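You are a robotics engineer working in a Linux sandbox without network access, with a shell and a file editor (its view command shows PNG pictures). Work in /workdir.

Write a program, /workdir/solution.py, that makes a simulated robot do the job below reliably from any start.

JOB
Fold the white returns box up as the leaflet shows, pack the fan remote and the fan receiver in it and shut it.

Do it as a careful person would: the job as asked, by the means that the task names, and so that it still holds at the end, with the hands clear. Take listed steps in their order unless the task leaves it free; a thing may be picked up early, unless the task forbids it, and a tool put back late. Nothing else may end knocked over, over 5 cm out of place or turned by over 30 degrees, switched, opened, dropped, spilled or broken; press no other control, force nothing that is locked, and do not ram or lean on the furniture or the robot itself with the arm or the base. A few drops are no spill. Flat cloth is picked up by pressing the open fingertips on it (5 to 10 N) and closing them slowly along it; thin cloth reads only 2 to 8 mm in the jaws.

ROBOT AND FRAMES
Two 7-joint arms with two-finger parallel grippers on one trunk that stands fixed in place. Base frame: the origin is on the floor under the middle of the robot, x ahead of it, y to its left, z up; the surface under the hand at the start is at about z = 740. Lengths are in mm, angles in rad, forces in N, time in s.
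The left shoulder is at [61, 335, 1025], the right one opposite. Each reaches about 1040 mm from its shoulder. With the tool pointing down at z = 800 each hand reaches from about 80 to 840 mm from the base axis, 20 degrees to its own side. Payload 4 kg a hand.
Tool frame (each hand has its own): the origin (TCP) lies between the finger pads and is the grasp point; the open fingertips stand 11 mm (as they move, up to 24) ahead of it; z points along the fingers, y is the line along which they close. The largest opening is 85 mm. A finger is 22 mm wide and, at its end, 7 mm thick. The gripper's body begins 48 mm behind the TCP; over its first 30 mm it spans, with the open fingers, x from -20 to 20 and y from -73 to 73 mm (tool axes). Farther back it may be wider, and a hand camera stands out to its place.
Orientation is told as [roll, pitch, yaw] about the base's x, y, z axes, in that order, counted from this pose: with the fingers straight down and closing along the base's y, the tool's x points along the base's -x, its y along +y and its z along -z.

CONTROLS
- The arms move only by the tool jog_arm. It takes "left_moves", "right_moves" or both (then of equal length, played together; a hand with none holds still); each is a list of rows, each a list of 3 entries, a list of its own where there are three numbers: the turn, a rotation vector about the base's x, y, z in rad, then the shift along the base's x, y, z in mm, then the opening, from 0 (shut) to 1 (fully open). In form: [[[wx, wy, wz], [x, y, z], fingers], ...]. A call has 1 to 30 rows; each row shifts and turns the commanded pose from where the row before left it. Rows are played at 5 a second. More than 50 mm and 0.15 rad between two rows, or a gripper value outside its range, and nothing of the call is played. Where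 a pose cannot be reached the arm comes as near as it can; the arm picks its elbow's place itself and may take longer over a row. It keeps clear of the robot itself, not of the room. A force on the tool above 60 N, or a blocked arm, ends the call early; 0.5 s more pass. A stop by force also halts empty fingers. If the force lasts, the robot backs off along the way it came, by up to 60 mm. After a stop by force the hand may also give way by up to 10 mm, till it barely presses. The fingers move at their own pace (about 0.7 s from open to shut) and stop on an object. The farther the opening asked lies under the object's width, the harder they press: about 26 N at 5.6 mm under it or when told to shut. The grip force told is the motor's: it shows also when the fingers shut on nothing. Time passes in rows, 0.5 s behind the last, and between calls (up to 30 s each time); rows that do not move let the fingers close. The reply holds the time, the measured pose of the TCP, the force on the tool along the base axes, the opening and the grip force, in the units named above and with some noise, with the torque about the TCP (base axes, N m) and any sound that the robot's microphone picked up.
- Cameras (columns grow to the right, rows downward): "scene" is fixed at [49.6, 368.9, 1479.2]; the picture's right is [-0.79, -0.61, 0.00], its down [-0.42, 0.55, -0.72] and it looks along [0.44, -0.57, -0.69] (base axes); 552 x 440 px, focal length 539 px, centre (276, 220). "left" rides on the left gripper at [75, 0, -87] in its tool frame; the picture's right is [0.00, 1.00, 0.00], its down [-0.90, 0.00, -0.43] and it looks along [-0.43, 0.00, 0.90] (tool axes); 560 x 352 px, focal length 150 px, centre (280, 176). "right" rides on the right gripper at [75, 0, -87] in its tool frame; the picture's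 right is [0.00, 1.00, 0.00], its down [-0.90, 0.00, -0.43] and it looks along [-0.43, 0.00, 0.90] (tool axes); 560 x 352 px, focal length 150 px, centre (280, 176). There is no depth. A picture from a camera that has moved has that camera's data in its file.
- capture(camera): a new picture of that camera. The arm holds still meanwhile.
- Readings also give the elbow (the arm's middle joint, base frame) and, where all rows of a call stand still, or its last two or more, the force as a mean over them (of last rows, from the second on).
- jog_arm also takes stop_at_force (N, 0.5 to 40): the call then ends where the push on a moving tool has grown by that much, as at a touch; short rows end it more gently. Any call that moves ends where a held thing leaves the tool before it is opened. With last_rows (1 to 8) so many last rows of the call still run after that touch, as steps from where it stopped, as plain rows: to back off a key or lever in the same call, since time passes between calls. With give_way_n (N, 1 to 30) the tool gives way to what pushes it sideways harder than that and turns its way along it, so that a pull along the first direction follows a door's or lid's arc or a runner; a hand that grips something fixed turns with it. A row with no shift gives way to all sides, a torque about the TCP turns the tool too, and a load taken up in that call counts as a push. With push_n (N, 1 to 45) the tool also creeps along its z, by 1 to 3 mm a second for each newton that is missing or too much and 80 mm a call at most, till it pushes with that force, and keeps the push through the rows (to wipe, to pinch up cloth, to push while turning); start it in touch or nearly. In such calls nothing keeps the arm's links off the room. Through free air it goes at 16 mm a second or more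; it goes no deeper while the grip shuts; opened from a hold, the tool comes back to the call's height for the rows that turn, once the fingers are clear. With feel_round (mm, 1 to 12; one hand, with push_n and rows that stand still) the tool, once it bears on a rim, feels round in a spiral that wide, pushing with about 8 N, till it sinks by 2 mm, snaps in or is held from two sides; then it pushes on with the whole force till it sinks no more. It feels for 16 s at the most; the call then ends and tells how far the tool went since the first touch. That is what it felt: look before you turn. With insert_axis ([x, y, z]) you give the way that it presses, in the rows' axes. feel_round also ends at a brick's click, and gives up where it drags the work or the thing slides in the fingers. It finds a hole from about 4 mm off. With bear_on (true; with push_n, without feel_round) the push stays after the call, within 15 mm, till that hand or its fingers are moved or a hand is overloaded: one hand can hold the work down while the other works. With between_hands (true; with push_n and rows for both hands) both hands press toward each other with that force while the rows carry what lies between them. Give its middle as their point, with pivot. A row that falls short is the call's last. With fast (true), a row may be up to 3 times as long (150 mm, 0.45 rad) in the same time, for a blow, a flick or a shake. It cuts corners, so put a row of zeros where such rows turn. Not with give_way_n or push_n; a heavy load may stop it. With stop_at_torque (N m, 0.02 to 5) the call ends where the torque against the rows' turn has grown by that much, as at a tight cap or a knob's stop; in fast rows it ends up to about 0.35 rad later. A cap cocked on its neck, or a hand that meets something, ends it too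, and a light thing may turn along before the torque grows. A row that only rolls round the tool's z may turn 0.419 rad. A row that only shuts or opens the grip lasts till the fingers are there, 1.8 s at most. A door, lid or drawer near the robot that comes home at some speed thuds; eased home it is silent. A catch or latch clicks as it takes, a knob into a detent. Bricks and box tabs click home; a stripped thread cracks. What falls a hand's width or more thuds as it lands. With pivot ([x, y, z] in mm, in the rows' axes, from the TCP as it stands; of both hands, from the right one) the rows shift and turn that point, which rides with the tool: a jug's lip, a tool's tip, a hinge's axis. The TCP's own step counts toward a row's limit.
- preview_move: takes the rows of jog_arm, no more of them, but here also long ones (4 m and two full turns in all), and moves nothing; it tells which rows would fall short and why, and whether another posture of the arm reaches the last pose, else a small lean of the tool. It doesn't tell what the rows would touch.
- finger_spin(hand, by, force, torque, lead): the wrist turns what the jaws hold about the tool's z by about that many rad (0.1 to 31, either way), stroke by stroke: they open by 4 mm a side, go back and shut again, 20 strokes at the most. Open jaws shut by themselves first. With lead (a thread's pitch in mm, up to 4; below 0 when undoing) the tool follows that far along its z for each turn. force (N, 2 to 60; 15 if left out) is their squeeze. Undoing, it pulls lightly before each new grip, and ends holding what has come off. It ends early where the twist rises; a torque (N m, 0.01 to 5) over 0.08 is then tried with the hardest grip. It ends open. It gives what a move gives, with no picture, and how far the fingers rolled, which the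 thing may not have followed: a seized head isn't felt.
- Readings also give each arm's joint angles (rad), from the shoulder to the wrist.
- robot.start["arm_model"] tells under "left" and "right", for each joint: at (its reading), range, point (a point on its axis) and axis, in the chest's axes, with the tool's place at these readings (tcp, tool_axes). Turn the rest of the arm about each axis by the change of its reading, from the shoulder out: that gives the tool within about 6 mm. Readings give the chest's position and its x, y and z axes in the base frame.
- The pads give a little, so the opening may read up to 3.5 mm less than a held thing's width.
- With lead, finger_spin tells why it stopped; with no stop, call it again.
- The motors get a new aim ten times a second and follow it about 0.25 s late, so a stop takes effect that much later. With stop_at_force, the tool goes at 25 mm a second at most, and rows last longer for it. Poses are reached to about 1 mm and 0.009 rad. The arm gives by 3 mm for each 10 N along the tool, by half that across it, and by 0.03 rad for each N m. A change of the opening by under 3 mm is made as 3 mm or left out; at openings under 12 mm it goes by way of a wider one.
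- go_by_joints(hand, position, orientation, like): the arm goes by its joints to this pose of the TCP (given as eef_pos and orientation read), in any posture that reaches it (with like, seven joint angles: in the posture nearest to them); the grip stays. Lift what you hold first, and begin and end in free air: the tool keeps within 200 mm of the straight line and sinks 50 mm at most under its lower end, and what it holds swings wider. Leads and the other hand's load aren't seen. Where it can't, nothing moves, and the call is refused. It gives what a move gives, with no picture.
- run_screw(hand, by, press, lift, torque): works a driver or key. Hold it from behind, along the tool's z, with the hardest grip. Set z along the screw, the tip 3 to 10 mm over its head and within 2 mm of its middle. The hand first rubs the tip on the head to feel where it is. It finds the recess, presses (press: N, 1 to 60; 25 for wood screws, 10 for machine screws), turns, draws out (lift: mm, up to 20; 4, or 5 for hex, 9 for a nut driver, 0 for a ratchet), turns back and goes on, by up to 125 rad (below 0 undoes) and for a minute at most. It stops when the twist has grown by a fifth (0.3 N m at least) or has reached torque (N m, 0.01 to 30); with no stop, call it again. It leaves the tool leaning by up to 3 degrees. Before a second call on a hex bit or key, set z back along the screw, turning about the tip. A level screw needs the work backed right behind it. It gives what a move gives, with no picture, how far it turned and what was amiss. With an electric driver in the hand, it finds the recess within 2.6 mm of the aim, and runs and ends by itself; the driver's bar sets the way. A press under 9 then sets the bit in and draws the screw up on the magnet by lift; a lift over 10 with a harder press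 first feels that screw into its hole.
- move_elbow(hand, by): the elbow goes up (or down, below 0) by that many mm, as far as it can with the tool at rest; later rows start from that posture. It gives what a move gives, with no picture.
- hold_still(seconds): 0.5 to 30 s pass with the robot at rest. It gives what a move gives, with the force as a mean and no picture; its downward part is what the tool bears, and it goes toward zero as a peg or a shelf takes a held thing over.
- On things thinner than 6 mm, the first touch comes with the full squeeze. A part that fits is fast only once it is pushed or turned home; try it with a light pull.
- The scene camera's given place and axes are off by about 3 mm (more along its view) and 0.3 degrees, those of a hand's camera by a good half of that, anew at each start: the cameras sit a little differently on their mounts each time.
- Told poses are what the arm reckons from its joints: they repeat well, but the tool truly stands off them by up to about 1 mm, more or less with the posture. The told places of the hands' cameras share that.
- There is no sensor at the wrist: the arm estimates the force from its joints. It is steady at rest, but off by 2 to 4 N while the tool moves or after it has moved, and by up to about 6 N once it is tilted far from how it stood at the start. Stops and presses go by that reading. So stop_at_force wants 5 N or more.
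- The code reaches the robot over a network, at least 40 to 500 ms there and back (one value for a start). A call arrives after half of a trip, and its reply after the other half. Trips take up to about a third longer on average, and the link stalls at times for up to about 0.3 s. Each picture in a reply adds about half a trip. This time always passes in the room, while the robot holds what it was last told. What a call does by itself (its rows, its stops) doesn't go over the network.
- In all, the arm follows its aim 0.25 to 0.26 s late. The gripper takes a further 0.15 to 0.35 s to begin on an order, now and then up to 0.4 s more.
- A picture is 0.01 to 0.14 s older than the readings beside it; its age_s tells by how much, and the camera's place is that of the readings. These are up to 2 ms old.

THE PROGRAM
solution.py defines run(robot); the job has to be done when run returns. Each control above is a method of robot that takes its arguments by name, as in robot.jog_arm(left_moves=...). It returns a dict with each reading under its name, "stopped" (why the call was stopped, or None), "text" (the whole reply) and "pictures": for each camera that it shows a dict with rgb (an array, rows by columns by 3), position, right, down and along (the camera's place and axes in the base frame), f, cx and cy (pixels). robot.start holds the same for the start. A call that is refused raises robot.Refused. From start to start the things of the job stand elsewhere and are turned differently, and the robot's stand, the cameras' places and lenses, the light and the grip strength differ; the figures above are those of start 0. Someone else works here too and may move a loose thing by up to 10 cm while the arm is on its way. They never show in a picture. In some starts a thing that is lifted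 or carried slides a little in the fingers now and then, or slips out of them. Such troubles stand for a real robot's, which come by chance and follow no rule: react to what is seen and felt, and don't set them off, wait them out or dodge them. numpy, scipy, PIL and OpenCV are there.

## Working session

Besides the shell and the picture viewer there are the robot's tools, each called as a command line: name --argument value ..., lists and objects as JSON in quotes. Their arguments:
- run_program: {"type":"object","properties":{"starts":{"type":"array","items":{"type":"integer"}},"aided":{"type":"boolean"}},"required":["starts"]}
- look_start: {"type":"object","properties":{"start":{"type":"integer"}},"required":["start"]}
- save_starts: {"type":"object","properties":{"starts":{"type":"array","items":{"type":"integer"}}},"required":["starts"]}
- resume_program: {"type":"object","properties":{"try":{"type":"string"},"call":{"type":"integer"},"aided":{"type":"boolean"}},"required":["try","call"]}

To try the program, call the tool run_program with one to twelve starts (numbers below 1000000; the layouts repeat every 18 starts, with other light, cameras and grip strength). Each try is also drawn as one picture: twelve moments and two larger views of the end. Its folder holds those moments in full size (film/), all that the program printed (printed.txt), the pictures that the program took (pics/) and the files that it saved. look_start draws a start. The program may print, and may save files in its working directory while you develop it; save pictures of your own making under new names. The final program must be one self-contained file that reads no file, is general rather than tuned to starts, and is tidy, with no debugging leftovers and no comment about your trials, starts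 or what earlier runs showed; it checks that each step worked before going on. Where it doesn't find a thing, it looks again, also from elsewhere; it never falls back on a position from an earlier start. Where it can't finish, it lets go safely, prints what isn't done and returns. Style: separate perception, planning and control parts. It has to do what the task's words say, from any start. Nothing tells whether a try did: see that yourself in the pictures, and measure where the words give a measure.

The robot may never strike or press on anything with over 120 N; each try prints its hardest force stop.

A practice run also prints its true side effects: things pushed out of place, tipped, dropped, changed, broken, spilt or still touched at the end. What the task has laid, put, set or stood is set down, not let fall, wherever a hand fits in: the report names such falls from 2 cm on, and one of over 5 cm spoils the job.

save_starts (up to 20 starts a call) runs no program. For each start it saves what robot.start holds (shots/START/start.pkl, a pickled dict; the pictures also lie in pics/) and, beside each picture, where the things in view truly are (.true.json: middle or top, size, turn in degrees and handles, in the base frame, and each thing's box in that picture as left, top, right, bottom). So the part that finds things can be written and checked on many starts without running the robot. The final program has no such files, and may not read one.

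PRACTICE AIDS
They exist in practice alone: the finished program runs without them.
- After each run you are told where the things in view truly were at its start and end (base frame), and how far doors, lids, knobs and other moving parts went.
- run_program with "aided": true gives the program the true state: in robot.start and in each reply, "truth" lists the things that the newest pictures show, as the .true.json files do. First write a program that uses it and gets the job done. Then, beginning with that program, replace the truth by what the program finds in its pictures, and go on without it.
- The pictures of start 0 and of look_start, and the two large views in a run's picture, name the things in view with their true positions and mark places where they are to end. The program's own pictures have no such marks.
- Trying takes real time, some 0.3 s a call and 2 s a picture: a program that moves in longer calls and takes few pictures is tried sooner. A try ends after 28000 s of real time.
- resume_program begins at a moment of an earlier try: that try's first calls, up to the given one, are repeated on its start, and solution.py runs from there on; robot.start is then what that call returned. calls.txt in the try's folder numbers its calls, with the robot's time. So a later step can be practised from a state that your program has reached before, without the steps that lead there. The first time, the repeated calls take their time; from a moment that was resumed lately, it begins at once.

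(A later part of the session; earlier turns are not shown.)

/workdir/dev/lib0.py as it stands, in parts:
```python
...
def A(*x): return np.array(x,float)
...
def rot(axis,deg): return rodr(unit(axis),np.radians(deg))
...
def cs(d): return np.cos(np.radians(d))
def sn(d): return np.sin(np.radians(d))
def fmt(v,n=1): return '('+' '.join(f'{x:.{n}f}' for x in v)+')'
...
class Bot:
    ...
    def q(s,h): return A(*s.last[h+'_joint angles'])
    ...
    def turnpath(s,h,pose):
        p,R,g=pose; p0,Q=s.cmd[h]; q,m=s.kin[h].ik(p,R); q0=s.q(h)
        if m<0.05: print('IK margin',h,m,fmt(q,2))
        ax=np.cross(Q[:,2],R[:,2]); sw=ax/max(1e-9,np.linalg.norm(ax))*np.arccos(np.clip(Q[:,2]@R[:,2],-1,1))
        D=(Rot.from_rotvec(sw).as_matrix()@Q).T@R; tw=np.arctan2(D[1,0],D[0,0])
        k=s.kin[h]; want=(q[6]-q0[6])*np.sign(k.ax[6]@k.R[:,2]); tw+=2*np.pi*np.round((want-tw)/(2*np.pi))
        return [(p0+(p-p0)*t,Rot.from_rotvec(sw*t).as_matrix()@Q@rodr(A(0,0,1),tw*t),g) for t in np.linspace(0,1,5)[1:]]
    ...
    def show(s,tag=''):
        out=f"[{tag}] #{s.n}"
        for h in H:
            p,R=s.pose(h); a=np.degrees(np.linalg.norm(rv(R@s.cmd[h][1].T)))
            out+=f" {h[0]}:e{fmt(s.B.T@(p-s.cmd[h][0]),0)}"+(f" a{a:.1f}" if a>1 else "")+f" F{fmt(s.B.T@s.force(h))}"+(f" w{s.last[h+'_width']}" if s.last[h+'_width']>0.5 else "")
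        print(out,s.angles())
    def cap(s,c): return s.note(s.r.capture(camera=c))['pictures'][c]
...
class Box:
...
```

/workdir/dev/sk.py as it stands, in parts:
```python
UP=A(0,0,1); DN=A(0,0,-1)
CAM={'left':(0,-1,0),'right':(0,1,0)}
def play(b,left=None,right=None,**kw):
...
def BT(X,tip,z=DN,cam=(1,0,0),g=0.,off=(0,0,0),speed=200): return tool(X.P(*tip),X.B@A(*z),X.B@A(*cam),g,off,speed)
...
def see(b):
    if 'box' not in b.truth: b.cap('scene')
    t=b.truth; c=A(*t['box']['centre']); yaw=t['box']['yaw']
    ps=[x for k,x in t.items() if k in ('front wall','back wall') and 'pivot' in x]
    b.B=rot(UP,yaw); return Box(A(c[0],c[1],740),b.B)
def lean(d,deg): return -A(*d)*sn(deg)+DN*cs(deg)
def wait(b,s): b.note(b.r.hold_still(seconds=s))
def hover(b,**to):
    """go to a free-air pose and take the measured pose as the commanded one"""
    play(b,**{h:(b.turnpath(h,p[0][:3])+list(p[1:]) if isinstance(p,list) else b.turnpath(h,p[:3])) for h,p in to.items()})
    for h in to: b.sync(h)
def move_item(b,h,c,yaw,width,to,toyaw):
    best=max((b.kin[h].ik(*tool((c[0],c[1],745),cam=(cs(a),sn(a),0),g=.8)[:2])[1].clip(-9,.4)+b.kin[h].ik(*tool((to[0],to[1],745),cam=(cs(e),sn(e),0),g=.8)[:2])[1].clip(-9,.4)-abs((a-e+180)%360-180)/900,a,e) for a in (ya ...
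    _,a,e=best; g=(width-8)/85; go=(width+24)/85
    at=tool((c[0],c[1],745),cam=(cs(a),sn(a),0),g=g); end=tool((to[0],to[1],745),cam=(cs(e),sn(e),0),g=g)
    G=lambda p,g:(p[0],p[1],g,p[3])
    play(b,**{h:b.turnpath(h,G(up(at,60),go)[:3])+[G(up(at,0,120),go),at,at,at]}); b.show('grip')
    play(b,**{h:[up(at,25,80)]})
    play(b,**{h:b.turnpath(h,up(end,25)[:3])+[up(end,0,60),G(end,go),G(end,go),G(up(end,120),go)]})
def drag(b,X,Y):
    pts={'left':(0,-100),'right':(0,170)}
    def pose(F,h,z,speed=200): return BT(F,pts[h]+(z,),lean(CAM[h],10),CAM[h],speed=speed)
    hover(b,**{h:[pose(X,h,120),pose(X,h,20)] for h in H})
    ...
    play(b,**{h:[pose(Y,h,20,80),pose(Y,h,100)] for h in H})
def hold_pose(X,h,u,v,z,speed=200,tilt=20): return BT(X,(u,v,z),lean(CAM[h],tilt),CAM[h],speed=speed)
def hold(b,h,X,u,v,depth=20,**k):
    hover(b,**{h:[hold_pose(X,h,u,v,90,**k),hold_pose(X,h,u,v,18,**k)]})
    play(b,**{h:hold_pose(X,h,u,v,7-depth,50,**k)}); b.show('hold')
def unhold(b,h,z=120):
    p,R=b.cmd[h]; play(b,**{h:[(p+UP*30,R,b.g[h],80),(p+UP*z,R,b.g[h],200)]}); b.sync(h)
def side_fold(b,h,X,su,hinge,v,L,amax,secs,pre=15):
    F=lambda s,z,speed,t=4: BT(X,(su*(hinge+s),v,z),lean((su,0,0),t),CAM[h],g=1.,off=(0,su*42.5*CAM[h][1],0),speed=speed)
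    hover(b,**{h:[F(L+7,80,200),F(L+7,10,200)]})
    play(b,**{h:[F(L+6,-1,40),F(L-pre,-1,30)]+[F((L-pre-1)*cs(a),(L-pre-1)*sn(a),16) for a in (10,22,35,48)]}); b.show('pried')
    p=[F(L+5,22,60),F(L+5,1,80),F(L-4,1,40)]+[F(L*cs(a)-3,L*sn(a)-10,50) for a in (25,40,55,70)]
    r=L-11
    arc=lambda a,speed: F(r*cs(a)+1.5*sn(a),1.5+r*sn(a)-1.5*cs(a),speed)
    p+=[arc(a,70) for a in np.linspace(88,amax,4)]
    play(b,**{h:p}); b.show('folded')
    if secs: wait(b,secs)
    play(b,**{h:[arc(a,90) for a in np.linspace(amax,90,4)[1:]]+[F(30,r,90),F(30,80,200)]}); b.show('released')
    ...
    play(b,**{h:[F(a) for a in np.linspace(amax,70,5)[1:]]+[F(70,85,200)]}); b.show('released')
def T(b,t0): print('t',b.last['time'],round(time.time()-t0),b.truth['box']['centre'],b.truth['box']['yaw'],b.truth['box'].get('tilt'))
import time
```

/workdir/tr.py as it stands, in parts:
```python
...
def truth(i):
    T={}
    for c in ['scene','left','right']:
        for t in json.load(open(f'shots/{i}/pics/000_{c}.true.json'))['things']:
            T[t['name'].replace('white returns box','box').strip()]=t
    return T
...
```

run_program --starts '[16]' --aided true

```text
start 16: the program ran to its end; ended at 114 s after 26 calls; force stops 0; side effects: returns box is still touched; picture: runs/017_start16/film.png
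truly, at the start (base frame, mm): white returns box middle [421.0, -76.0, 741.0], turned 164.0 degrees; fan remote middle [515.0, 131.0, 748.0], turned -104.0 degrees; white returns box inside top [421.0, -77.0, 743.0], turned 164.0 degrees; fan receiver middle [423.0, 253.0, 749.0], turned 15.0 degrees; white returns box left side middle [530.0, -108.0, 741.0], turned to -0.0 degrees (shut 90.0, open 0.0); white returns box back wall middle [392.0, -175.0, 741.0], turned to -0.0 degrees (shut 90.0, open 0.0); white returns box front wall middle [450.0, 23.0, 741.0], turned to -0.0 degrees (shut 90.0, open 0.0); white returns box left back ear middle [501.0, -206.0, 741.0], turned to 0.0 degrees (shut 90.0, open 0.0); white returns box left front ear middle [559.0, -9.0, 741.0], turned to -0.0 degrees (shut 90.0, open 0.0); white returns box wall top middle [459.0, 52.0, 741.0], turned to -0.0 degrees (shut 90.0, open 0.0); white returns box right side middle [313.0, -44.0, 741.0], turned to -0.0 degrees (shut 90.0, open 0.0); white returns box inner wall middle [467.0, 80.0, 741.0], turned to -0.0 degrees (shut 90.0, open 0.0); white returns box right back ear middle [284.0, -142.0, 741.0], turned to 0.0 degrees (shut 90.0, open 0.0); white returns box right front ear middle [342.0, 54.0, 741.0], turned to -0.0 degrees (shut 90.0, open 0.0); white returns box lid middle [365.0, -269.0, 741.0], turned to -0.0 degrees (shut 90.0, open 0.0); white returns box left lid wing middle [462.0, -301.0, 741.0], turned to 0.0 degrees (shut 90.0, open 0.0)
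truly, at the end (base frame, mm): white returns box middle [446.0, -29.0, 741.0], turned 177.0 degrees; fan remote middle [569.0, 290.0, 748.0], turned -90.0 degrees; white returns box inside top [446.0, -31.0, 743.0], turned 177.0 degrees; fan receiver middle [419.0, 290.0, 749.0], turned 90.0 degrees; white returns box front wall middle [451.0, 74.0, 742.0], turned to 0.0 degrees (shut 90.0, open 0.0); white returns box wall top middle [452.0, 104.0, 742.0], turned to 0.1 degrees (shut 90.0, open 0.0); white returns box left side middle [545.0, -34.0, 765.0], turned to 61.4 degrees (shut 90.0, open 0.0); white returns box left front ear middle [550.0, 68.0, 765.0], turned to 0.0 degrees (shut 90.0, open 0.0); white returns box inner wall middle [454.0, 133.0, 742.0], turned to -0.0 degrees (shut 90.0, open 0.0); white returns box right side middle [333.0, -23.0, 746.0], turned to 9.7 degrees (shut 90.0, open 0.0); white returns box right front ear middle [338.0, 79.0, 746.0], turned to 0.1 degrees (shut 90.0, open 0.0); white returns box left back ear middle [515.0, -108.0, 779.0], turned to 85.6 degrees (shut 90.0, open 0.0); white returns box back wall middle [440.0, -132.0, 741.0], turned to 0.0 degrees (shut 90.0, open 0.0); white returns box right back ear middle [328.0, -126.0, 746.0], turned to 0.0 degrees (shut 90.0, open 0.0); white returns box lid middle [435.0, -230.0, 741.0], turned to -0.0 degrees (shut 90.0, open 0.0); white returns box right lid wing middle [333.0, -228.0, 742.0], turned to 0.1 degrees (shut 90.0, open 0.0)
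truly, parts that move: white returns box left side turns from 90 (shut) to 0 (open) degrees: -0 at the start, -0 to 126.3 on the way, 61.4 at the end; white returns box back wall turns from 90 (shut) to 0 (open) degrees: -0 at the start, -0 to -0 on the way, 0 at the end; white returns box front wall turns from 90 (shut) to 0 (open) degrees: -0 at the start, -0 to 0.1 on the way, 0 at the end; white returns box left back ear turns from 90 (shut) to 0 (open) degrees: 0 at the start, 0 to 166.4 on the way, 85.6 at the end; white returns box left front ear turns from 90 (shut) to 0 (open) degrees: -0 at the start, -0 to -0 on the way, 0 at the end; white returns box wall top turns from 90 (shut) to 0 (open) degrees: -0 at the start, -0 to 0.1 on the way, 0.1 at the end; white returns box right side turns from 90 (shut) to 0 (open) degrees: -0 at the start, -0 to 30.3 on the way, 9.7 at the end; white returns box inner wall turns from 90 (shut) to 0 (open) degrees: -0 at the start, -0 to -0 on the way, -0 at the end
[grip] #1 l:e(0 1 -0) F(0.3 0.7 2.9) w49.9 r:e(0 0 0) F(0.5 0.2 -0.5) w85.2 
[grip] #4 l:e(-0 0 -1) F(-1.1 1.2 0.7) w44.9 r:e(0 0 0) F(0.1 -1.2 -0.5) w85.2 
[dragged] #9 l:e(-3 3 6) F(-3.9 3.1 12.4) r:e(1 3 6) F(4.1 6.1 15.9) 
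t 36.1 110 [440.0, -27.0, 742.0] 177.0 0
[hold] #12 l:e(-0 0 18) F(10.0 -7.4 41.6) r:e(0 0 0) F(0.7 -0.2 -1.8) 
[pried] #14 l:e(-6 0 19) a1.3 F(2.2 -4.3 36.9) r:e(9 2 -2) a1.7 F(14.5 3.9 3.1) w85.6 RS=30.3
[folded] #15 l:e(-7 0 19) F(-0.1 -2.7 37.1) r:e(3 -1 1) a1.0 F(8.2 0.5 3.2) w85.2 RS=9.7
[released] #17 l:e(-7 0 19) a1.3 F(2.3 -4.4 36.4) r:e(0 -0 -0) F(0.5 -1.0 0.6) w85.2 RS=9.7
t 61.8 226 [449.0, -28.0, 741.0] 178.0 0
[pried] #19 l:e(-5 1 19) F(4.2 -4.5 37.4) r:e(-10 3 5) a1.6 F(-12.0 3.6 3.9) w85.6 LS=40.0 RS=9.7
[folded] #20 l:e(-4 1 19) a1.8 F(6.6 -5.3 38.0) r:e(-6 -0 5) F(-6.2 -1.2 5.1) w85.2 LS=123.2 RS=9.7
[released] #22 l:e(-5 1 19) a1.1 F(3.7 -4.0 37.5) r:e(0 -0 -0) F(0.4 1.5 -0.1) w85.2 LS=74.7 RS=9.7
t 96.3 416 [446.0, -29.0, 741.0] 177.0 0
[ear] #23 l:e(-5 1 19) a1.1 F(3.9 -3.7 37.4) r:e(0 0 -1) F(1.5 0.4 1.0) LBE=166.4 LS=61.4 RS=9.7
[released] #24 l:e(-5 1 19) a1.1 F(3.7 -3.7 37.1) r:e(0 1 0) F(0.4 0.3 -1.5) LBE=85.6 LS=61.4 RS=9.7
IK margin right -0.0677040416142205 (1.54 0.18 0.00 2.50 0.00 0.47 3.12)
  > right hand out of reach, approached as far as the arm can: row 17 (row 17: joint 4 at its end (1 is at the shoulder); short by 10.0 mm and 0.0 rad)
[OFF] #26 l:e(-5 1 18) a1.1 F(3.5 -3.6 37.4) r:e(47 70 1) F(1.2 0.1 -0.5) LBE=85.6 LS=61.4 RS=9.7
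(0.65 1.02 -1.50 2.52 1.28 1.09 1.58) _torque: [0.02, -0.17, -0.13]
right_width: 0.0
right_gripper_force: 23.9
right_joint angles: [0.651, 1.023, -1.501, 2.525, 1.276, 1.087, 1.58]
right_elbow: [350.0, -123.9, 1249.0]
right hand out of reach, approached as far as the arm can: row 17 (row 17: joint 4 at its end (1 is at the shoulder); short by 10.0 mm and 0.0 rad)
right joints allow a turn about the tool's z of: [5.236, -1.745]
chest position: [-0.6, -0.0, 1024.7]
chest axes: [[1.0, 0.0, 0.0006], [0.0, 1.0, 0.0], [-0.0006, 0.0, 1.0]]
```

```bash
cd /workdir && python3 - <<'EOF'
s=open('dev/sk.py').read()
i=s.index('def side_fold'); j=s.index('def T(b')
new='''OTHER={'left':'right','right':'left'}
def shifted(b,X,h,ref):
    d=(b.pose(h)[0]-ref)*A(1.15,1.15,0); return Box(X.o+d,X.B)
def brace(b,h,d):
    p,R=b.cmd[h]; return (p+d,R,b.g[h],200)
def side_fold(b,h,X,su,hinge,v,L,amax,secs,pre=13):
    k=OTHER[h]; ref=b.pose(k)[0]; out=X.B@A(su,0,0)
    F=lambda s,z,speed,t=4: BT(X,(su*(hinge+s),v,z),lean((su,0,0),t),CAM[h],g=1.,off=(0,su*42.5*CAM[h][1],0),speed=speed)
    hover(b,**{h:[F(L+7,80,200),F(L+7,10,200)]})
    k0=brace(b,k,0); k1=brace(b,k,out*5)
    play(b,**{h:[F(L+6,-1,40),F(L-pre,-1,30)]+[F((L-pre)*cs(a),(L-pre)*sn(a),16) for a in (10,22,35,48)],k:[k0,k1]}); b.show('pried')
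    play(b,**{h:[F(L+5,22,60),F(L+5,2,80)],k:[k0]}); X=shifted(b,X,k,ref); b.show('gap '+fmt(X.o-b.truth['box']['centre']))
    r=L-11
    arc=lambda a,speed: F(r*cs(a)+1.5*sn(a),1.5+r*sn(a)-1.5*cs(a),speed)
    p=[F(r,2,40)]+[arc(a,35) for a in (15,30,45)]+[arc(a,60) for a in np.linspace(62,amax,6)]
    play(b,**{h:p}); b.show('folded')
    if secs: wait(b,secs)
    play(b,**{h:[arc(a,90) for a in np.linspace(amax,90,4)[1:]]+[F(30,r,90),F(30,80,200)]}); b.show('released')
def ear_fold(b,h,X,su,sv,side=78,r=40,secs=0,w=55):
    hinge=A(su*(86.5+44/np.tan(np.radians(side))),sv*73.2,0); sy=su*CAM[h][1]
    def F(a,z=36,speed=110):
        d=A(-su*sn(a),sv*cs(a),0); m=A(-su*cs(a),-sv*sn(a),0)
        return BT(X,hinge+d*r-m*(1.5+6.5*abs(m[0])+11*abs(m[1]))+UP*z,DN,CAM[h],g=w/85,off=(0,-sy*(w/2+4),0),speed=speed)
    P=lambda w,u,z,speed: BT(X,(su*u,sv*35,z),DN,CAM[h],g=w/85,speed=speed)
    play(b,**{h:b.turnpath(h,F(-28,85)[:3])+[F(-28,speed=200)]+[F(a) for a in np.linspace(0,145,7)]+[P(w,92,36,80),P(8,86,30,20),P(8,86,30,20),P(8,86,30,20)]}); b.show('ear')
    if secs: wait(b,secs)
    play(b,**{h:[P(70,86,36,15),P(70,86,85,100)]}); b.show('released')
'''
open('dev/sk.py','w').write(s[:i]+new+s[j:])
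EOF
cat > dev/e9.py <<'EOF'
def run(robot):
    b=Bot(robot); X=see(b); t0=time.time()
    for su,s in ((1,8),(-1,8)):
        side_fold(b,'right',X,su,86.5,25,53.3,155,s); X=see(b); T(b,t0)
    for su,s in ((-1,0),(1,2)): ear_fold(b,'right',X,su,1,secs=s)
    T(b,t0)
    unhold(b,'left'); play(b,left=hold_pose(X,'left',0,-150,120)); X=see(b)
    hold(b,'right',X,0,35)
    for su,s in ((-1,0),(1,0)): ear_fold(b,'left',X,su,-1,secs=s)
    print(fmt(b.q('left'),2),fmt(b.q('right'),2)); T(b,t0)
EOF
cat dev/lib0.py dev/sk.py dev/e9.py > solution.py
```

```text
(no output)
```

resume_program --try "runs/017_start16" --call 12 --aided true

```text
start 16: the program ran to its end; ended at 125 s after 25 calls; force stops 0; side effects: returns box is still touched; picture: runs/018_start16/film.png
truly, at the start (base frame, mm): white returns box middle [421.0, -76.0, 741.0], turned 164.0 degrees; fan remote middle [515.0, 131.0, 748.0], turned -104.0 degrees; white returns box inside top [421.0, -77.0, 743.0], turned 164.0 degrees; fan receiver middle [423.0, 253.0, 749.0], turned 15.0 degrees; white returns box left side middle [530.0, -108.0, 741.0], turned to -0.0 degrees (shut 90.0, open 0.0); white returns box back wall middle [392.0, -175.0, 741.0], turned to -0.0 degrees (shut 90.0, open 0.0); white returns box front wall middle [450.0, 23.0, 741.0], turned to -0.0 degrees (shut 90.0, open 0.0); white returns box left back ear middle [501.0, -206.0, 741.0], turned to 0.0 degrees (shut 90.0, open 0.0); white returns box left front ear middle [559.0, -9.0, 741.0], turned to -0.0 degrees (shut 90.0, open 0.0); white returns box wall top middle [459.0, 52.0, 741.0], turned to -0.0 degrees (shut 90.0, open 0.0); white returns box right side middle [313.0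, -44.0, 741.0], turned to -0.0 degrees (shut 90.0, open 0.0); white returns box inner wall middle [467.0, 80.0, 741.0], turned to -0.0 degrees (shut 90.0, open 0.0); white returns box right back ear middle [284.0, -142.0, 741.0], turned to 0.0 degrees (shut 90.0, open 0.0); white returns box right front ear middle [342.0, 54.0, 741.0], turned to -0.0 degrees (shut 90.0, open 0.0); white returns box lid middle [365.0, -269.0, 741.0], turned to -0.0 degrees (shut 90.0, open 0.0); white returns box left lid wing middle [462.0, -301.0, 741.0], turned to 0.0 degrees (shut 90.0, open 0.0)
truly, at the end (base frame, mm): white returns box middle [449.0, -33.0, 741.0], turned -172.0 degrees; fan remote middle [569.0, 290.0, 748.0], turned -90.0 degrees; white returns box inside top [449.0, -35.0, 743.0], turned -172.0 degrees; fan receiver middle [419.0, 290.0, 749.0], turned 90.0 degrees; white returns box back wall middle [463.0, -135.0, 742.0], turned to 0.1 degrees (shut 90.0, open 0.0); white returns box right front ear middle [345.0, 56.0, 768.0], turned to 0.8 degrees (shut 90.0, open 0.0); white returns box right side middle [359.0, -46.0, 768.0], turned to 80.2 degrees (shut 90.0, open 0.0); white returns box left side middle [540.0, -21.0, 768.0], turned to 78.7 degrees (shut 90.0, open 0.0); white returns box right back ear middle [373.0, -147.0, 768.0], turned to -0.1 degrees (shut 90.0, open 0.0); white returns box left back ear middle [553.0, -122.0, 768.0], turned to 2.8 degrees (shut 90.0, open 0.0); white returns box front wall middle [435.0, 69.0, 742.0], turned to 0.0 degrees (shut 90.0, open 0.0); white returns box wall top middle [431.0, 99.0, 742.0], turned to 0.2 degrees (shut 90.0, open 0.0); white returns box inner wall middle [427.0, 128.0, 742.0],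 turned to 0.0 degrees (shut 90.0, open 0.0); white returns box left front ear middle [525.0, 81.0, 768.0], turned to 1.8 degrees (shut 90.0, open 0.0); white returns box lid middle [477.0, -233.0, 742.0], turned to -0.2 degrees (shut 90.0, open 0.0); white returns box right lid wing middle [376.0, -250.0, 742.0], turned to 0.2 degrees (shut 90.0, open 0.0)
truly, parts that move: white returns box left side turns from 90 (shut) to 0 (open) degrees: -0 at the start, -0 to 134.1 on the way, 78.7 at the end; white returns box back wall turns from 90 (shut) to 0 (open) degrees: -0 at the start, -0 to 0.3 on the way, 0.1 at the end; white returns box front wall turns from 90 (shut) to 0 (open) degrees: -0 at the start, -0 to 0.6 on the way, 0 at the end; white returns box left back ear turns from 90 (shut) to 0 (open) degrees: 0 at the start, 0 to 2.9 on the way, 2.8 at the end; white returns box left front ear turns from 90 (shut) to 0 (open) degrees: -0 at the start, -1.3 to 1.8 on the way, 1.8 at the end; white returns box wall top turns from 90 (shut) to 0 (open) degrees: -0 at the start, -0 to 1.2 on the way, 0.2 at the end; white returns box right side turns from 90 (shut) to 0 (open) degrees: -0 at the start, -0 to 136.1 on the way, 80.2 at the end; white returns box inner wall turns from 90 (shut) to 0 (open) degrees: -0 at the start, -0 to -0 on the way, 0 at the end
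[pried] #2 l:e(-8 0 0) a1.1 F(0.8 -3.9 36.7) r:e(10 1 -1) a1.9 F(15.1 2.5 5.0) w85.6 RS=35.6
[gap (-1.8 0.7 -1.0)] #3 l:e(-3 0 0) F(7.9 -5.6 39.4) r:e(0 -0 -0) F(-1.1 0.8 -0.8) w85.2 RS=12.8
[folded] #4 l:e(-5 0 0) a2.6 F(-1.7 1.2 36.4) r:e(9 -4 8) a2.6 F(20.3 2.6 17.4) w85.6 RBE=-1.3 RFE=-1.3 RS=135.4
[released] #6 l:e(-4 0 0) F(5.2 -4.8 37.4) r:e(0 0 1) F(-0.1 0.5 -0.4) w85.2 RBE=-1.1 RFE=-1.1 RS=80.1
t 63.6 107 [446.0, -28.0, 741.0] 178.0 0
[pried] #8 l:e(1 1 0) F(10.8 -5.5 40.1) r:e(-8 1 6) a1.7 F(-10.5 1.9 4.1) w85.6 LS=44.0 RBE=-1.1 RFE=-1.1 RS=80.1
[gap (0.5 0.5 -1.0)] #9 l:e(-4 1 0) F(4.5 -3.4 37.0) r:e(0 -1 1) F(0.3 -0.2 1.0) w85.2 LS=18.0 RBE=-1.1 RFE=-1.1 RS=80.1
[folded] #10 l:e(-3 1 0) a3.0 F(8.0 -5.4 36.5) r:e(-9 -1 11) a1.8 F(-11.4 0.0 12.9) w85.2 LS=133.3 RBE=-1.1 RFE=-1.1 RS=80.1
[released] #12 l:e(-4 1 0) F(3.8 -4.2 37.5) r:e(1 -0 0) F(0.2 -0.7 -1.2) w85.2 LS=78.9 RBE=-1.1 RFE=-1.1 RS=80.1
t 88.0 212 [445.0, -29.0, 741.0] 178.0 0
[ear] #13 l:e(-7 -7 0) a1.3 F(1.8 -14.9 39.6) r:e(-3 2 2) F(-3.8 2.2 0.6) w10.3 FW=0.6 LBE=2.9 LFE=-1.3 LS=106.9 RBE=-1.1 RFE=-1.1 RS=80.0
[released] #14 l:e(-7 -7 0) a1.3 F(1.7 -14.6 39.4) r:e(1 0 1) F(-0.6 1.0 -0.1) w70.3 FW=0.6 LBE=2.9 LFE=-1.3 LS=78.9 RBE=-1.1 RFE=-1.1 RS=80.0
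[ear] #15 l:e(-7 -7 -0) a1.3 F(2.5 -15.8 39.6) r:e(1 -0 1) F(1.2 -0.6 0.2) w7.6 FW=0.6 LBE=2.9 LFE=-1.3 LS=78.8 RBE=0.7 RFE=-1.1 RS=107.9
[released] #17 l:e(-7 -7 -0) a1.3 F(2.1 -15.0 38.8) r:e(1 -0 1) F(2.4 0.3 -0.6) w70.0 FW=0.6 LBE=2.9 LFE=-1.3 LS=78.8 RBE=0.7 RFE=-1.1 RS=80.2
t 103.4 277 [450.0, -16.0, 741.0] 179.0 0
[hold] #21 l:e(1 0 1) F(0.3 -0.3 2.2) r:e(1 -0 19) F(8.9 6.1 40.4) FW=0.6 LBE=2.9 LFE=-1.3 LS=78.8 RBE=0.7 RFE=-1.1 RS=80.1
[ear] #22 l:e(0 -0 1) F(-1.6 2.3 1.5) w7.6 r:e(0 -1 19) F(9.4 4.9 40.0) FW=0.6 LBE=2.8 LFE=1.8 LS=88.8 RBE=0.7 RFE=-1.1 RS=80.1 WT=1.2
[released] #23 l:e(1 0 0) F(-0.3 -0.2 0.3) w70.8 r:e(0 -1 19) F(9.4 4.7 39.9) FW=0.6 LBE=2.8 LFE=1.8 LS=78.9 RBE=0.7 RFE=-1.1 RS=80.1 WT=1.2
[ear] #24 l:e(-8 3 13) a1.4 F(-6.5 0.3 23.1) w12.4 r:e(-6 8 19) a1.2 F(4.4 16.1 37.9) LBE=2.8 LFE=1.8 LS=78.7 RFE=0.8 RS=111.9
[released] #25 l:e(0 -0 0) F(0.1 -0.2 0.9) w70.3 r:e(-6 7 19) a1.1 F(4.5 15.0 39.1) LBE=2.8 LFE=1.8 LS=78.7 RFE=0.8 RS=80.2
(1.10 0.58 0.44 1.85 -0.33 0.78 -2.07) (0.48 0.72 0.14 1.96 -0.93 0.51 -1.13)
t 124.7 378 [449.0, -33.0, 741.0] -172.0 0
```

View /workdir/runs/018_start16/film.png

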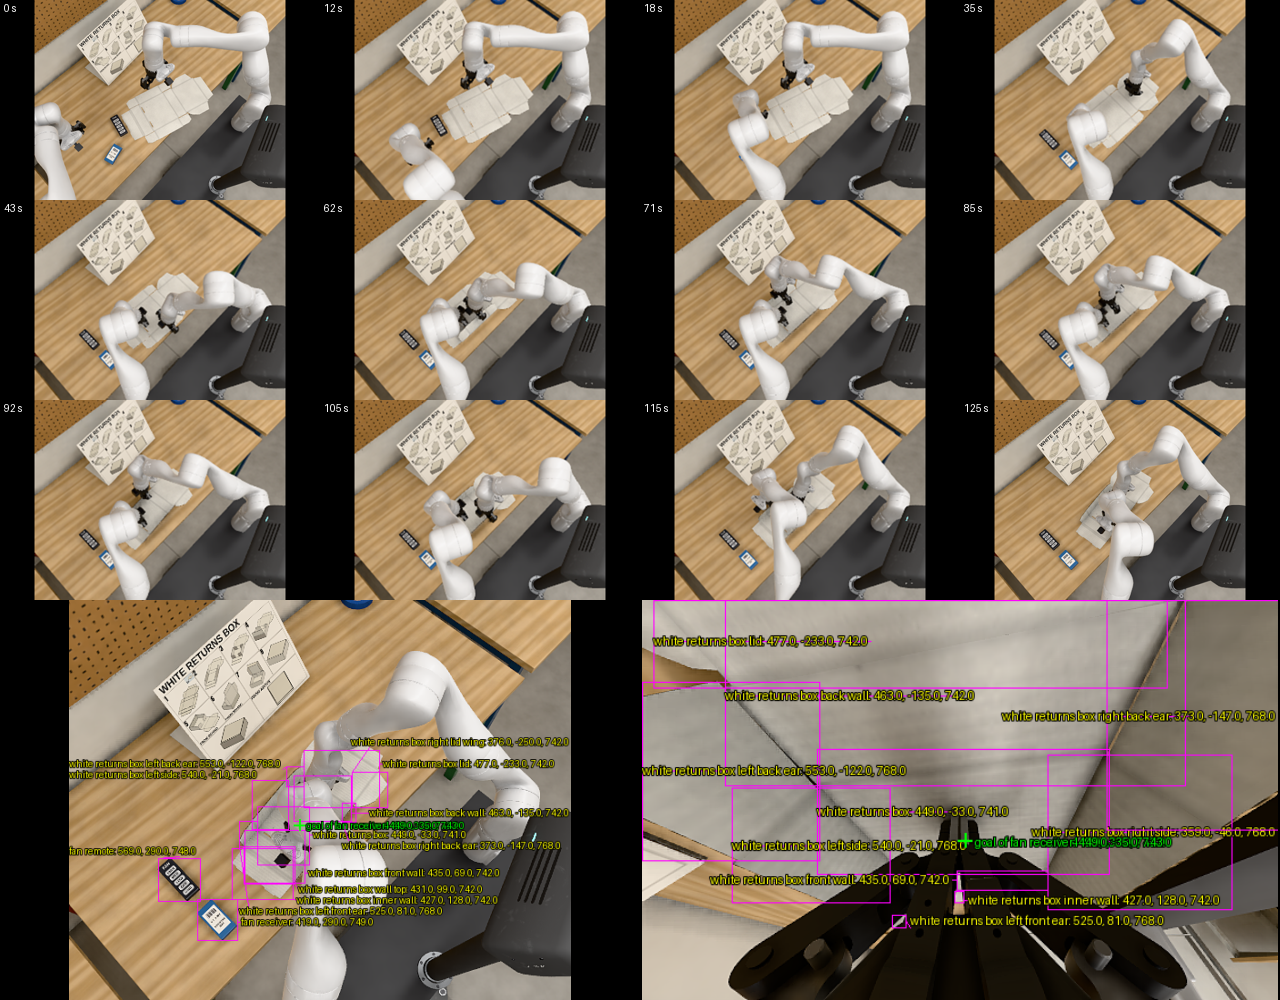

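```bash
cd /workdir && cat runs/018_start16/calls.txt | tr '\n' ';' | cut -c1-900; cat > dev/e10.py <<'EOF'
def run(robot):
    b=Bot(robot); X=see(b); h='right'; su,sv=-1,1; side=78; r=40; w=55
    hinge=A(su*(86.5+44/np.tan(np.radians(side))),sv*73.2,0); sy=su*CAM[h][1]
    def F(a,z=36,speed=110):
        d=A(-su*sn(a),sv*cs(a),0); m=A(-su*cs(a),-sv*sn(a),0)
        return BT(X,hinge+d*r-m*(1.5+6.5*abs(m[0])+11*abs(m[1]))+UP*z,DN,CAM[h],g=w/85,off=(0,-sy*(w/2+4),0),speed=speed)
    play(b,**{h:b.turnpath(h,F(-28,85)[:3])+[F(-28,speed=200)]}); b.show('down'); b.cap('right')
    for a in np.linspace(0,145,7): play(b,right=F(a)); b.show(f'{a:.0f}')
    b.cap('right')
EOF
cat dev/lib0.py dev/sk.py dev/e10.py > solution.py
```

```text
1 6.5 s jog_arm;2 7.5 s jog_arm;3 12.5 s jog_arm;4 17.4 s jog_arm;5 18.4 s jog_arm;6 22.9 s jog_arm;7 29.5 s jog_arm;8 31.9 s jog_arm;9 34.5 s jog_arm;10 36.1 s jog_arm;11 38.0 s jog_arm;12 39.4 s jog_arm;13 42.7 s jog_arm;14 46.9 s jog_arm;15 48.5 s jog_arm;16 53.2 s jog_arm;17 61.8 s hold_still;18 63.6 s jog_arm;19 66.3 s jog_arm;20 70.5 s jog_arm;21 72.1 s jog_arm;22 76.9 s jog_arm;23 85.5 s hold_still;24 88.0 s jog_arm;25 92.4 s jog_arm;26 93.8 s jog_arm;27 99.5 s jog_arm;28 102.0 s hold_still;29 103.4 s jog_arm;30 105.0 s jog_arm;31 106.3 s jog_arm;32 108.8 s jog_arm;33 110.2 s jog_arm;34 115.4 s jog_arm;35 117.5 s jog_arm;36 122.8 s jog_arm;37 124.7 s jog_arm;
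```

resume_program --try "runs/018_start16" --call 24 --aided true

```text
start 16: the program ran to its end; ended at 96 s after 10 calls; force stops 0; side effects: returns box is still touched; picture: runs/019_start16/film.png
truly, at the start (base frame, mm): white returns box middle [421.0, -76.0, 741.0], turned 164.0 degrees; fan remote middle [515.0, 131.0, 748.0], turned -104.0 degrees; white returns box inside top [421.0, -77.0, 743.0], turned 164.0 degrees; fan receiver middle [423.0, 253.0, 749.0], turned 15.0 degrees; white returns box left side middle [530.0, -108.0, 741.0], turned to -0.0 degrees (shut 90.0, open 0.0); white returns box back wall middle [392.0, -175.0, 741.0], turned to -0.0 degrees (shut 90.0, open 0.0); white returns box front wall middle [450.0, 23.0, 741.0], turned to -0.0 degrees (shut 90.0, open 0.0); white returns box left back ear middle [501.0, -206.0, 741.0], turned to 0.0 degrees (shut 90.0, open 0.0); white returns box left front ear middle [559.0, -9.0, 741.0], turned to -0.0 degrees (shut 90.0, open 0.0); white returns box wall top middle [459.0, 52.0, 741.0], turned to -0.0 degrees (shut 90.0, open 0.0); white returns box right side middle [313.0, -44.0, 741.0], turned to -0.0 degrees (shut 90.0, open 0.0); white returns box inner wall middle [467.0, 80.0, 741.0], turned to -0.0 degrees (shut 90.0, open 0.0); white returns box right back ear middle [284.0, -142.0, 741.0], turned to 0.0 degrees (shut 90.0, open 0.0); white returns box right front ear middle [342.0, 54.0, 741.0], turned to -0.0 degrees (shut 90.0, open 0.0); white returns box lid middle [365.0, -269.0, 741.0], turned to -0.0 degrees (shut 90.0, open 0.0); white returns box left lid wing middle [462.0, -301.0, 741.0], turned to 0.0 degrees (shut 90.0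, open 0.0)
truly, at the end (base frame, mm): white returns box middle [445.0, -29.0, 741.0], turned 178.0 degrees; fan remote middle [569.0, 290.0, 748.0], turned -90.0 degrees; white returns box inside top [445.0, -31.0, 743.0], turned 178.0 degrees; fan receiver middle [419.0, 290.0, 749.0], turned 90.0 degrees; white returns box left side middle [537.0, -33.0, 768.0], turned to 78.9 degrees (shut 90.0, open 0.0); white returns box left back ear middle [530.0, -135.0, 768.0], turned to 5.0 degrees (shut 90.0, open 0.0); white returns box front wall middle [450.0, 74.0, 742.0], turned to 1.0 degrees (shut 90.0, open 0.0); white returns box wall top middle [451.0, 104.0, 743.0], turned to 0.4 degrees (shut 90.0, open 0.0); white returns box right side middle [354.0, -25.0, 768.0], turned to 80.1 degrees (shut 90.0, open 0.0); white returns box right front ear middle [358.0, 77.0, 768.0], turned to -1.1 degrees (shut 90.0, open 0.0); white returns box left front ear middle [541.0, 70.0, 767.0], turned to -0.5 degrees (shut 90.0, open 0.0); white returns box inner wall middle [452.0, 134.0, 743.0], turned to -0.0 degrees (shut 90.0, open 0.0); white returns box back wall middle [441.0, -132.0, 742.0], turned to 0.0 degrees (shut 90.0, open 0.0); white returns box left lid wing middle [539.0, -238.0, 742.0], turned to 0.1 degrees (shut 90.0, open 0.0); white returns box right back ear middle [349.0, -127.0, 768.0], turned to -1.1 degrees (shut 90.0, open 0.0); white returns box lid middle [437.0, -230.0, 742.0], turned to -0.0 degrees (shut 90.0, open 0.0)
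truly, parts that move: white returns box left side turns from 90 (shut) to 0 (open) degrees: -0 at the start, -0 to 134.1 on the way, 78.9 at the end; white returns box back wall turns from 90 (shut) to 0 (open) degrees: -0 at the start, -5.9 to -0 on the way, 0 at the end; white returns box front wall turns from 90 (shut) to 0 (open) degrees: -0 at the start, -0 to 1.5 on the way, 1 at the end; white returns box left back ear turns from 90 (shut) to 0 (open) degrees: 0 at the start, 0 to 19.5 on the way, 5 at the end; white returns box left front ear turns from 90 (shut) to 0 (open) degrees: -0 at the start, -0.5 to -0 on the way, -0.5 at the end; white returns box wall top turns from 90 (shut) to 0 (open) degrees: -0 at the start, -0 to 0.4 on the way, 0.4 at the end; white returns box right side turns from 90 (shut) to 0 (open) degrees: -0 at the start, -0 to 136.1 on the way, 80.1 at the end; white returns box inner wall turns from 90 (shut) to 0 (open) degrees: -0 at the start, -0 to -0 on the way, -0 at the end
[down] #1 l:e(0 0 0) F(3.8 -4.2 37.5) r:e(-1 1 -0) F(-0.1 0.3 0.6) w55.2 LS=78.9 RBE=-1.1 RFE=-1.1 RS=80.1
[0] #3 l:e(0 0 0) F(3.8 -4.3 37.3) r:e(-0 1 1) F(-1.2 -0.6 0.4) w55.2 LBE=3.8 LS=78.9 RBE=-1.1 RFE=-1.1 RS=80.1
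[24] #4 l:e(0 0 0) F(3.7 -4.1 37.2) r:e(-1 1 0) F(-0.1 -0.7 -1.2) w54.8 LBE=9.0 LS=90.0 RBE=-1.1 RFE=-1.1 RS=80.1
[48] #5 l:e(0 0 0) F(3.8 -4.1 37.8) r:e(-2 3 -0) F(-2.1 2.9 -0.3) w54.8 BW=-0.9 LBE=19.2 LS=97.7 LID=0.6 RBE=-1.1 RFE=-1.1 RS=80.1
[72] #6 l:e(0 -0 1) F(4.4 -4.8 39.3) r:e(-4 5 1) F(-4.1 5.8 0.6) w55.9 BW=-5.9 FW=1.5 LBE=19.5 LS=109.8 LID=4.4 RBE=-1.1 RFE=-1.1 RS=80.1
[97] #7 l:e(0 -0 1) F(2.6 -1.6 31.4) r:e(-3 4 2) F(-2.2 2.9 1.0) w58.3 BW=-4.3 FW=1.3 LBE=17.9 LS=107.5 LID=3.2 RBE=-1.1 RFE=-1.1 RS=80.1
[121] #8 l:e(0 -0 0) F(3.4 -4.0 37.1) r:e(-0 1 -0) F(0.9 1.4 -0.1) w64.8 FW=1.0 LBE=5.0 LS=78.9 RBE=-1.1 RFE=-1.1 RS=80.1
[145] #9 l:e(0 -0 0) F(3.4 -4.0 37.3) r:e(-1 1 0) F(0.3 0.9 -0.3) w55.6 FW=1.0 LBE=5.0 LS=78.9 RBE=-1.1 RFE=-1.1 RS=80.1
```

```bash
cd /workdir && python3 - <<'EOF'
s=open('dev/sk.py').read()
s=s.replace("CAM={'left':(0,-1,0),'right':(0,1,0)}","OUT={'left':A(0,-1,0),'right':A(0,1,0)}; CX=(-1,0,0)")
s=s.replace("lean(CAM[h],10),CAM[h]","lean(OUT[h],10),CX").replace("speed=200,tilt=20): return BT(X,(u,v,z),lean(CAM[h],tilt),CAM[h],speed=speed)","speed=200,tilt=25): return BT(X,(u,v,z),lean(OUT[h],tilt),CX,speed=speed)")
s=s.replace("F=lambda s,z,speed,t=4: BT(X,(su*(hinge+s),v,z),lean((su,0,0),t),CAM[h],g=1.,off=(0,su*42.5*CAM[h][1],0),speed=speed)","F=lambda s,z,speed: BT(X,(su*(hinge+s),v,z),DN,CX,off=(11*su,0,0),speed=speed)")
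i=s.index('def ear_fold'); j=s.index('def T(b')
new='''def ear_fold(b,h,X,su,sv,amax=178,r=44,secs=0):
    hinge=A(su*89,sv*73.2,0)
    def F(a,z=13,speed=110):
        d=A(-su*sn(a),sv*cs(a),0); m=A(-su*cs(a),-sv*sn(a),0)
        t=8*np.clip(1-a/120,0,1)
        return BT(X,hinge+d*r-m*(1.5+11*abs(m[0])+10*abs(m[1]))+UP*z,A(-su*sn(t),-sv*sn(18),-1),CX,speed=speed)
    play(b,**{h:b.turnpath(h,F(-35,85)[:3])+[F(-35,speed=200)]+[F(a) for a in np.linspace(0,amax,9)]+[F(amax)]}); b.show('ear')
    if secs: wait(b,secs)
    play(b,**{h:[F(a) for a in np.linspace(amax,60,6)[1:]]+[F(60,85,200)]}); b.show('released')
'''
open('dev/sk.py','w').write(s[:i]+new+s[j:])
EOF
cat > dev/e9.py <<'EOF'
def run(robot):
    b=Bot(robot); X=see(b); t0=time.time()
    its=sorted([(b.truth[k],w) for k,w in (('fan remote',45),('fan receiver',50))],key=lambda t:-t[0]['centre'][1])
    xs=[420,570] if its[0][0]['centre'][0]<its[1][0]['centre'][0] else [570,420]
    for (t,w),x in zip(its,xs): move_item(b,'left',t['centre'],t['yaw']+90,w,(x,290),0)
    X=see(b); drag(b,X,Box(A(440,-20,740),rot(UP,180))); X=see(b); T(b,t0)
    hold(b,'left',X,0,-45)
    for su,s in ((1,8),(-1,8)):
        side_fold(b,'right',X,su,86.5,40,53.3,150,s); X=see(b); T(b,t0)
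    for su,s in ((-1,0),(1,2)): ear_fold(b,'right',X,su,1,secs=s)
    T(b,t0)
    unhold(b,'left'); play(b,left=hold_pose(X,'left',0,-150,120)); X=see(b)
    hold(b,'right',X,0,45)
    for su,s in ((-1,0),(1,0)): ear_fold(b,'left',X,su,-1,secs=s)
    print(fmt(b.q('left'),2),fmt(b.q('right'),2)); T(b,t0)
EOF
cat dev/lib0.py dev/sk.py dev/e9.py > solution.py
```

```text
(no output)
```

run_program --starts '[16]' --aided true

```text
start 16: the program ran to its end; ended at 121 s after 36 calls; force stops 0; side effects: returns box is still touched; picture: runs/020_start16/film.png
truly, at the start (base frame, mm): white returns box middle [421.0, -76.0, 741.0], turned 164.0 degrees; fan remote middle [515.0, 131.0, 748.0], turned -104.0 degrees; white returns box inside top [421.0, -77.0, 743.0], turned 164.0 degrees; fan receiver middle [423.0, 253.0, 749.0], turned 15.0 degrees; white returns box left side middle [530.0, -108.0, 741.0], turned to -0.0 degrees (shut 90.0, open 0.0); white returns box back wall middle [392.0, -175.0, 741.0], turned to -0.0 degrees (shut 90.0, open 0.0); white returns box front wall middle [450.0, 23.0, 741.0], turned to -0.0 degrees (shut 90.0, open 0.0); white returns box left back ear middle [501.0, -206.0, 741.0], turned to 0.0 degrees (shut 90.0, open 0.0); white returns box left front ear middle [559.0, -9.0, 741.0], turned to -0.0 degrees (shut 90.0, open 0.0); white returns box wall top middle [459.0, 52.0, 741.0], turned to -0.0 degrees (shut 90.0, open 0.0); white returns box right side middle [313.0, -44.0, 741.0], turned to -0.0 degrees (shut 90.0, open 0.0); white returns box inner wall middle [467.0, 80.0, 741.0], turned to -0.0 degrees (shut 90.0, open 0.0); white returns box right back ear middle [284.0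, -142.0, 741.0], turned to 0.0 degrees (shut 90.0, open 0.0); white returns box right front ear middle [342.0, 54.0, 741.0], turned to -0.0 degrees (shut 90.0, open 0.0); white returns box lid middle [365.0, -269.0, 741.0], turned to -0.0 degrees (shut 90.0, open 0.0); white returns box left lid wing middle [462.0, -301.0, 741.0], turned to 0.0 degrees (shut 90.0, open 0.0)
truly, at the end (base frame, mm): white returns box middle [444.0, -27.0, 741.0], turned 178.0 degrees; fan remote middle [571.0, 290.0, 748.0], turned -90.0 degrees; white returns box inside top [444.0, -28.0, 743.0], turned 178.0 degrees; fan receiver middle [420.0, 290.0, 749.0], turned 90.0 degrees; white returns box back wall middle [440.0, -130.0, 742.0], turned to 0.0 degrees (shut 90.0, open 0.0); white returns box left back ear middle [511.0, -103.0, 777.0], turned to 88.8 degrees (shut 90.0, open 0.0); white returns box left side middle [541.0, -30.0, 766.0], turned to 67.5 degrees (shut 90.0, open 0.0); white returns box right front ear middle [335.0, 80.0, 742.0], turned to 0.1 degrees (shut 90.0, open 0.0); white returns box front wall middle [448.0, 77.0, 742.0], turned to 0.0 degrees (shut 90.0, open 0.0); white returns box wall top middle [449.0, 107.0, 742.0], turned to 0.1 degrees (shut 90.0, open 0.0); white returns box right back ear middle [327.0, -125.0, 742.0], turned to 0.0 degrees (shut 90.0, open 0.0); white returns box right side middle [331.0, -22.0, 742.0], turned to 0.0 degrees (shut 90.0, open 0.0); white returns box inner wall middle [450.0, 136.0, 742.0], turned to -0.0 degrees (shut 90.0, open 0.0); white returns box left front ear middle [516.0, 44.0, 777.0], turned to 89.0 degrees (shut 90.0, open 0.0); white returns box lid middle [436.0, -228.0, 742.0], turned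 to -0.0 degrees (shut 90.0, open 0.0); white returns box left lid wing middle [538.0, -235.0, 742.0], turned to 0.0 degrees (shut 90.0, open 0.0)
truly, parts that move: white returns box left side turns from 90 (shut) to 0 (open) degrees: -0 at the start, -0 to 140.6 on the way, 67.5 at the end; white returns box back wall turns from 90 (shut) to 0 (open) degrees: -0 at the start, -0 to -0 on the way, 0 at the end; white returns box front wall turns from 90 (shut) to 0 (open) degrees: -0 at the start, -0 to 0.1 on the way, 0 at the end; white returns box left back ear turns from 90 (shut) to 0 (open) degrees: 0 at the start, -12.4 to 172 on the way, 88.8 at the end; white returns box left front ear turns from 90 (shut) to 0 (open) degrees: -0 at the start, -12.5 to 172 on the way, 89 at the end; white returns box wall top turns from 90 (shut) to 0 (open) degrees: -0 at the start, -0 to 0.1 on the way, 0.1 at the end; white returns box right side turns from 90 (shut) to 0 (open) degrees: -0 at the start, -0 to -0 on the way, 0 at the end; white returns box inner wall turns from 90 (shut) to 0 (open) degrees: -0 at the start, -0 to -0 on the way, -0 at the end
[grip] #1 l:e(1 0 -1) F(0.1 1.1 0.5) w49.9 r:e(0 0 0) F(0.5 1.0 -0.1) w85.2 
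[grip] #4 l:e(0 0 -0) F(-0.6 1.3 0.6) w45.1 r:e(0 0 0) F(0.6 -0.2 0.5) w85.2 
[dragged] #8 l:e(-3 2 5) F(-1.9 2.2 9.5) r:e(-0 1 5) F(4.2 4.4 9.7) 
t 32.9 125 [441.0, -27.0, 742.0] 177.0 0
[hold] #11 l:e(0 0 16) F(5.9 -5.3 35.6) r:e(-0 -0 1) F(-0.3 0.1 -1.5) 
[pried] #13 l:e(-7 0 15) a1.2 F(-2.0 -3.4 33.2) r:e(-0 -0 1) F(-0.1 0.4 -1.5) 
[gap (-1.9 -0.2 -1.0)] #14 l:e(-2 0 15) F(3.4 -3.2 34.1) r:e(1 0 -0) F(1.2 0.2 0.6) 
[folded] #15 l:e(-2 0 15) F(3.4 -3.4 34.7) r:e(-1 0 0) F(0.3 0.0 0.1) 
[released] #17 l:e(-3 1 15) F(3.1 -3.1 34.6) r:e(0 0 0) F(0.5 -0.6 -0.3) 
t 59.7 234 [446.0, -27.0, 741.0] 179.0 0
[pried] #19 l:e(3 1 16) a1.1 F(8.2 -4.3 36.4) r:e(-9 4 6) a1.1 F(-12.6 3.0 6.1) LS=42.4
[gap (1.4 0.1 -1.0)] #20 l:e(-2 1 16) a1.1 F(2.7 -4.1 34.9) r:e(1 0 -1) F(0.8 0.3 -0.1) LS=17.3
[folded] #21 l:e(-2 1 16) a1.0 F(2.7 -4.0 34.8) r:e(-3 -0 6) F(-5.2 -0.6 8.6) LBE=-5.2 LFE=-5.2 LS=138.1
[released] #23 l:e(-2 2 16) F(2.9 -3.6 34.2) r:e(1 0 -1) F(-0.5 -0.3 0.3) LS=82.9
t 83.2 343 [444.0, -28.0, 741.0] 177.0 0
[ear] #24 l:e(-2 1 16) F(2.8 -3.6 34.5) r:e(2 0 -0) F(3.2 1.2 0.1) LBE=172.0 LS=67.8
[released] #25 l:e(-2 1 16) F(2.8 -3.9 35.2) r:e(0 0 -2) F(-0.9 -0.1 -0.6) LBE=88.8 LS=67.9
[ear] #26 l:e(-2 2 16) F(2.6 -3.5 34.4) r:e(1 -1 0) F(-0.1 0.1 -0.4) LBE=88.8 LS=67.9
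[released] #28 l:e(-2 2 16) F(2.7 -3.4 34.4) r:e(0 -0 -0) F(1.1 -0.0 -1.4) LBE=88.8 LS=67.9
t 100.7 433 [444.0, -28.0, 741.0] 177.0 0
[hold] #32 l:e(0 -0 -0) F(1.8 -0.6 2.6) r:e(1 -1 16) F(7.6 3.7 33.8) LBE=88.8 LS=67.9
[ear] #33 l:e(1 1 0) F(3.2 -2.0 4.3) r:e(-0 -1 16) F(6.6 3.6 34.5) LBE=88.8 LFE=172.0 LS=66.0
[released] #34 l:e(-1 0 -1) F(-0.2 -1.4 1.6) r:e(-1 -1 16) F(6.5 3.4 35.0) LBE=88.8 LFE=89.0 LS=67.5
[ear] #35 l:e(-1 1 -1) F(0.7 0.3 2.7) r:e(-1 -1 16) F(5.8 2.8 34.1) LBE=88.8 LFE=89.0 LS=67.5
[released] #36 l:e(0 0 0) F(0.3 -0.6 2.4) r:e(-1 -1 16) F(5.7 2.9 34.1) LBE=88.8 LFE=89.0 LS=67.5
(0.19 0.45 -0.32 2.14 -0.28 0.39 -0.19) (0.12 0.76 -0.25 2.04 -0.90 0.33 0.54)
t 120.5 531 [444.0, -27.0, 741.0] 178.0 0
```

```bash
cd /workdir && python3 - <<'EOF'
s=open('dev/sk.py').read()
s=s.replace("F=lambda s,z,speed: BT(X,(su*(hinge+s),v,z),DN,CX,off=(11*su,0,0),speed=speed)","F=lambda s,z,speed: BT(X,(su*(hinge+s),v,z),lean((su,0,0),4),OUT[h],g=1.,off=(0,su*42.5*OUT[h][1],0),speed=speed)")
s=s.replace("def T(b,t0)",'''def front_up(b,X,pre=10):
    h,k='left','right'; ref=b.pose(k)[0]; L=112.5
    O=lambda v,z,speed,t=4,w=85: BT(X,(0,v,z),lean((0,-1,0),t),CX,g=w/85,off=(0,-w/2,0),speed=speed)
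    arc=lambda r,a,speed,**kw: O(-76.5-r*cs(a),r*sn(a),speed,**kw)
    hover(b,left=[O(-197,80,200),O(-197,10,200)])
    k0=brace(b,k,0); k1=brace(b,k,X.B@A(0,-3,0))
    play(b,left=[O(-196,-1,40),O(-189+pre,-1,30)]+[arc(L-pre,a,20) for a in (6,12,20,28,36)],right=[k0,k1]); b.show('pried')
    play(b,left=[O(-198,50,60),O(-198,6,100,25,45)],right=k0); X=shifted(b,X,k,ref); b.show('gap')
    play(b,left=[O(-180,5,40,25,45)]+[arc(98,a,70,t=25,w=45) for a in (12,25,40,55,70,85)]); b.show('up')
    top=lambda a,speed=60: O(-73+38*sn(a),56+38*cs(a),speed,25,45)
    play(b,left=[top(a) for a in (20,45)]); b.show('45')
    play(b,left=[top(a) for a in (70,95,120)]); b.show('120')
    play(b,left=[top(a,90) for a in (90,60,30)]+[O(-130,105,120,25,45),O(-175,105,200,25,45)]); b.show('released')
def roll_over(b,X):
    O=lambda v,z,speed,t,w: BT(X,(0,v,z),lean((0,-1,0),t),CX,g=w/85,off=(0,-w/2,0),speed=speed)
    hover(b,left=[O(-195,80,200,35,60),O(-195,34,200,35,60)])
    for p in (O(-140,34,80,35,60),O(-105,34,60,35,60),O(-78,32,60,35,60),O(-78,28,60,24,52),O(-78,23,60,12,43),O(-78,18,60,0,34),O(-78,16,20,0,24),O(-78,14,20,0,16),O(-78,14,20,0,8)):
        play(b,left=p); b.show('roll')
    wait(b,1); b.show('wait')
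    play(b,left=[O(-90,14,30,0,34),O(-90,100,100,0,34)]); b.show('released')
def T(b,t0)''')
open('dev/sk.py','w').write(s)
EOF
cat > dev/e9.py <<'EOF'
def run(robot):
    b=Bot(robot); X=see(b); t0=time.time()
    for su,s in ((1,8),(-1,8)):
        side_fold(b,'right',X,su,86.5,30,53.3,150,s); X=see(b); T(b,t0)
    for su,s in ((-1,0),(1,0)): ear_fold(b,'right',X,su,1,secs=s)
    T(b,t0)
    unhold(b,'left'); play(b,left=hold_pose(X,'left',0,-150,120)); X=see(b)
    hold(b,'right',X,0,45)
    for su,s in ((-1,0),(1,0)): ear_fold(b,'left',X,su,-1,secs=s)
    T(b,t0); X=see(b); front_up(b,X); T(b,t0); X=see(b); roll_over(b,X); T(b,t0); b.cap('left')
EOF
cat dev/lib0.py dev/sk.py dev/e9.py > solution.py
```

```text
(no output)
```

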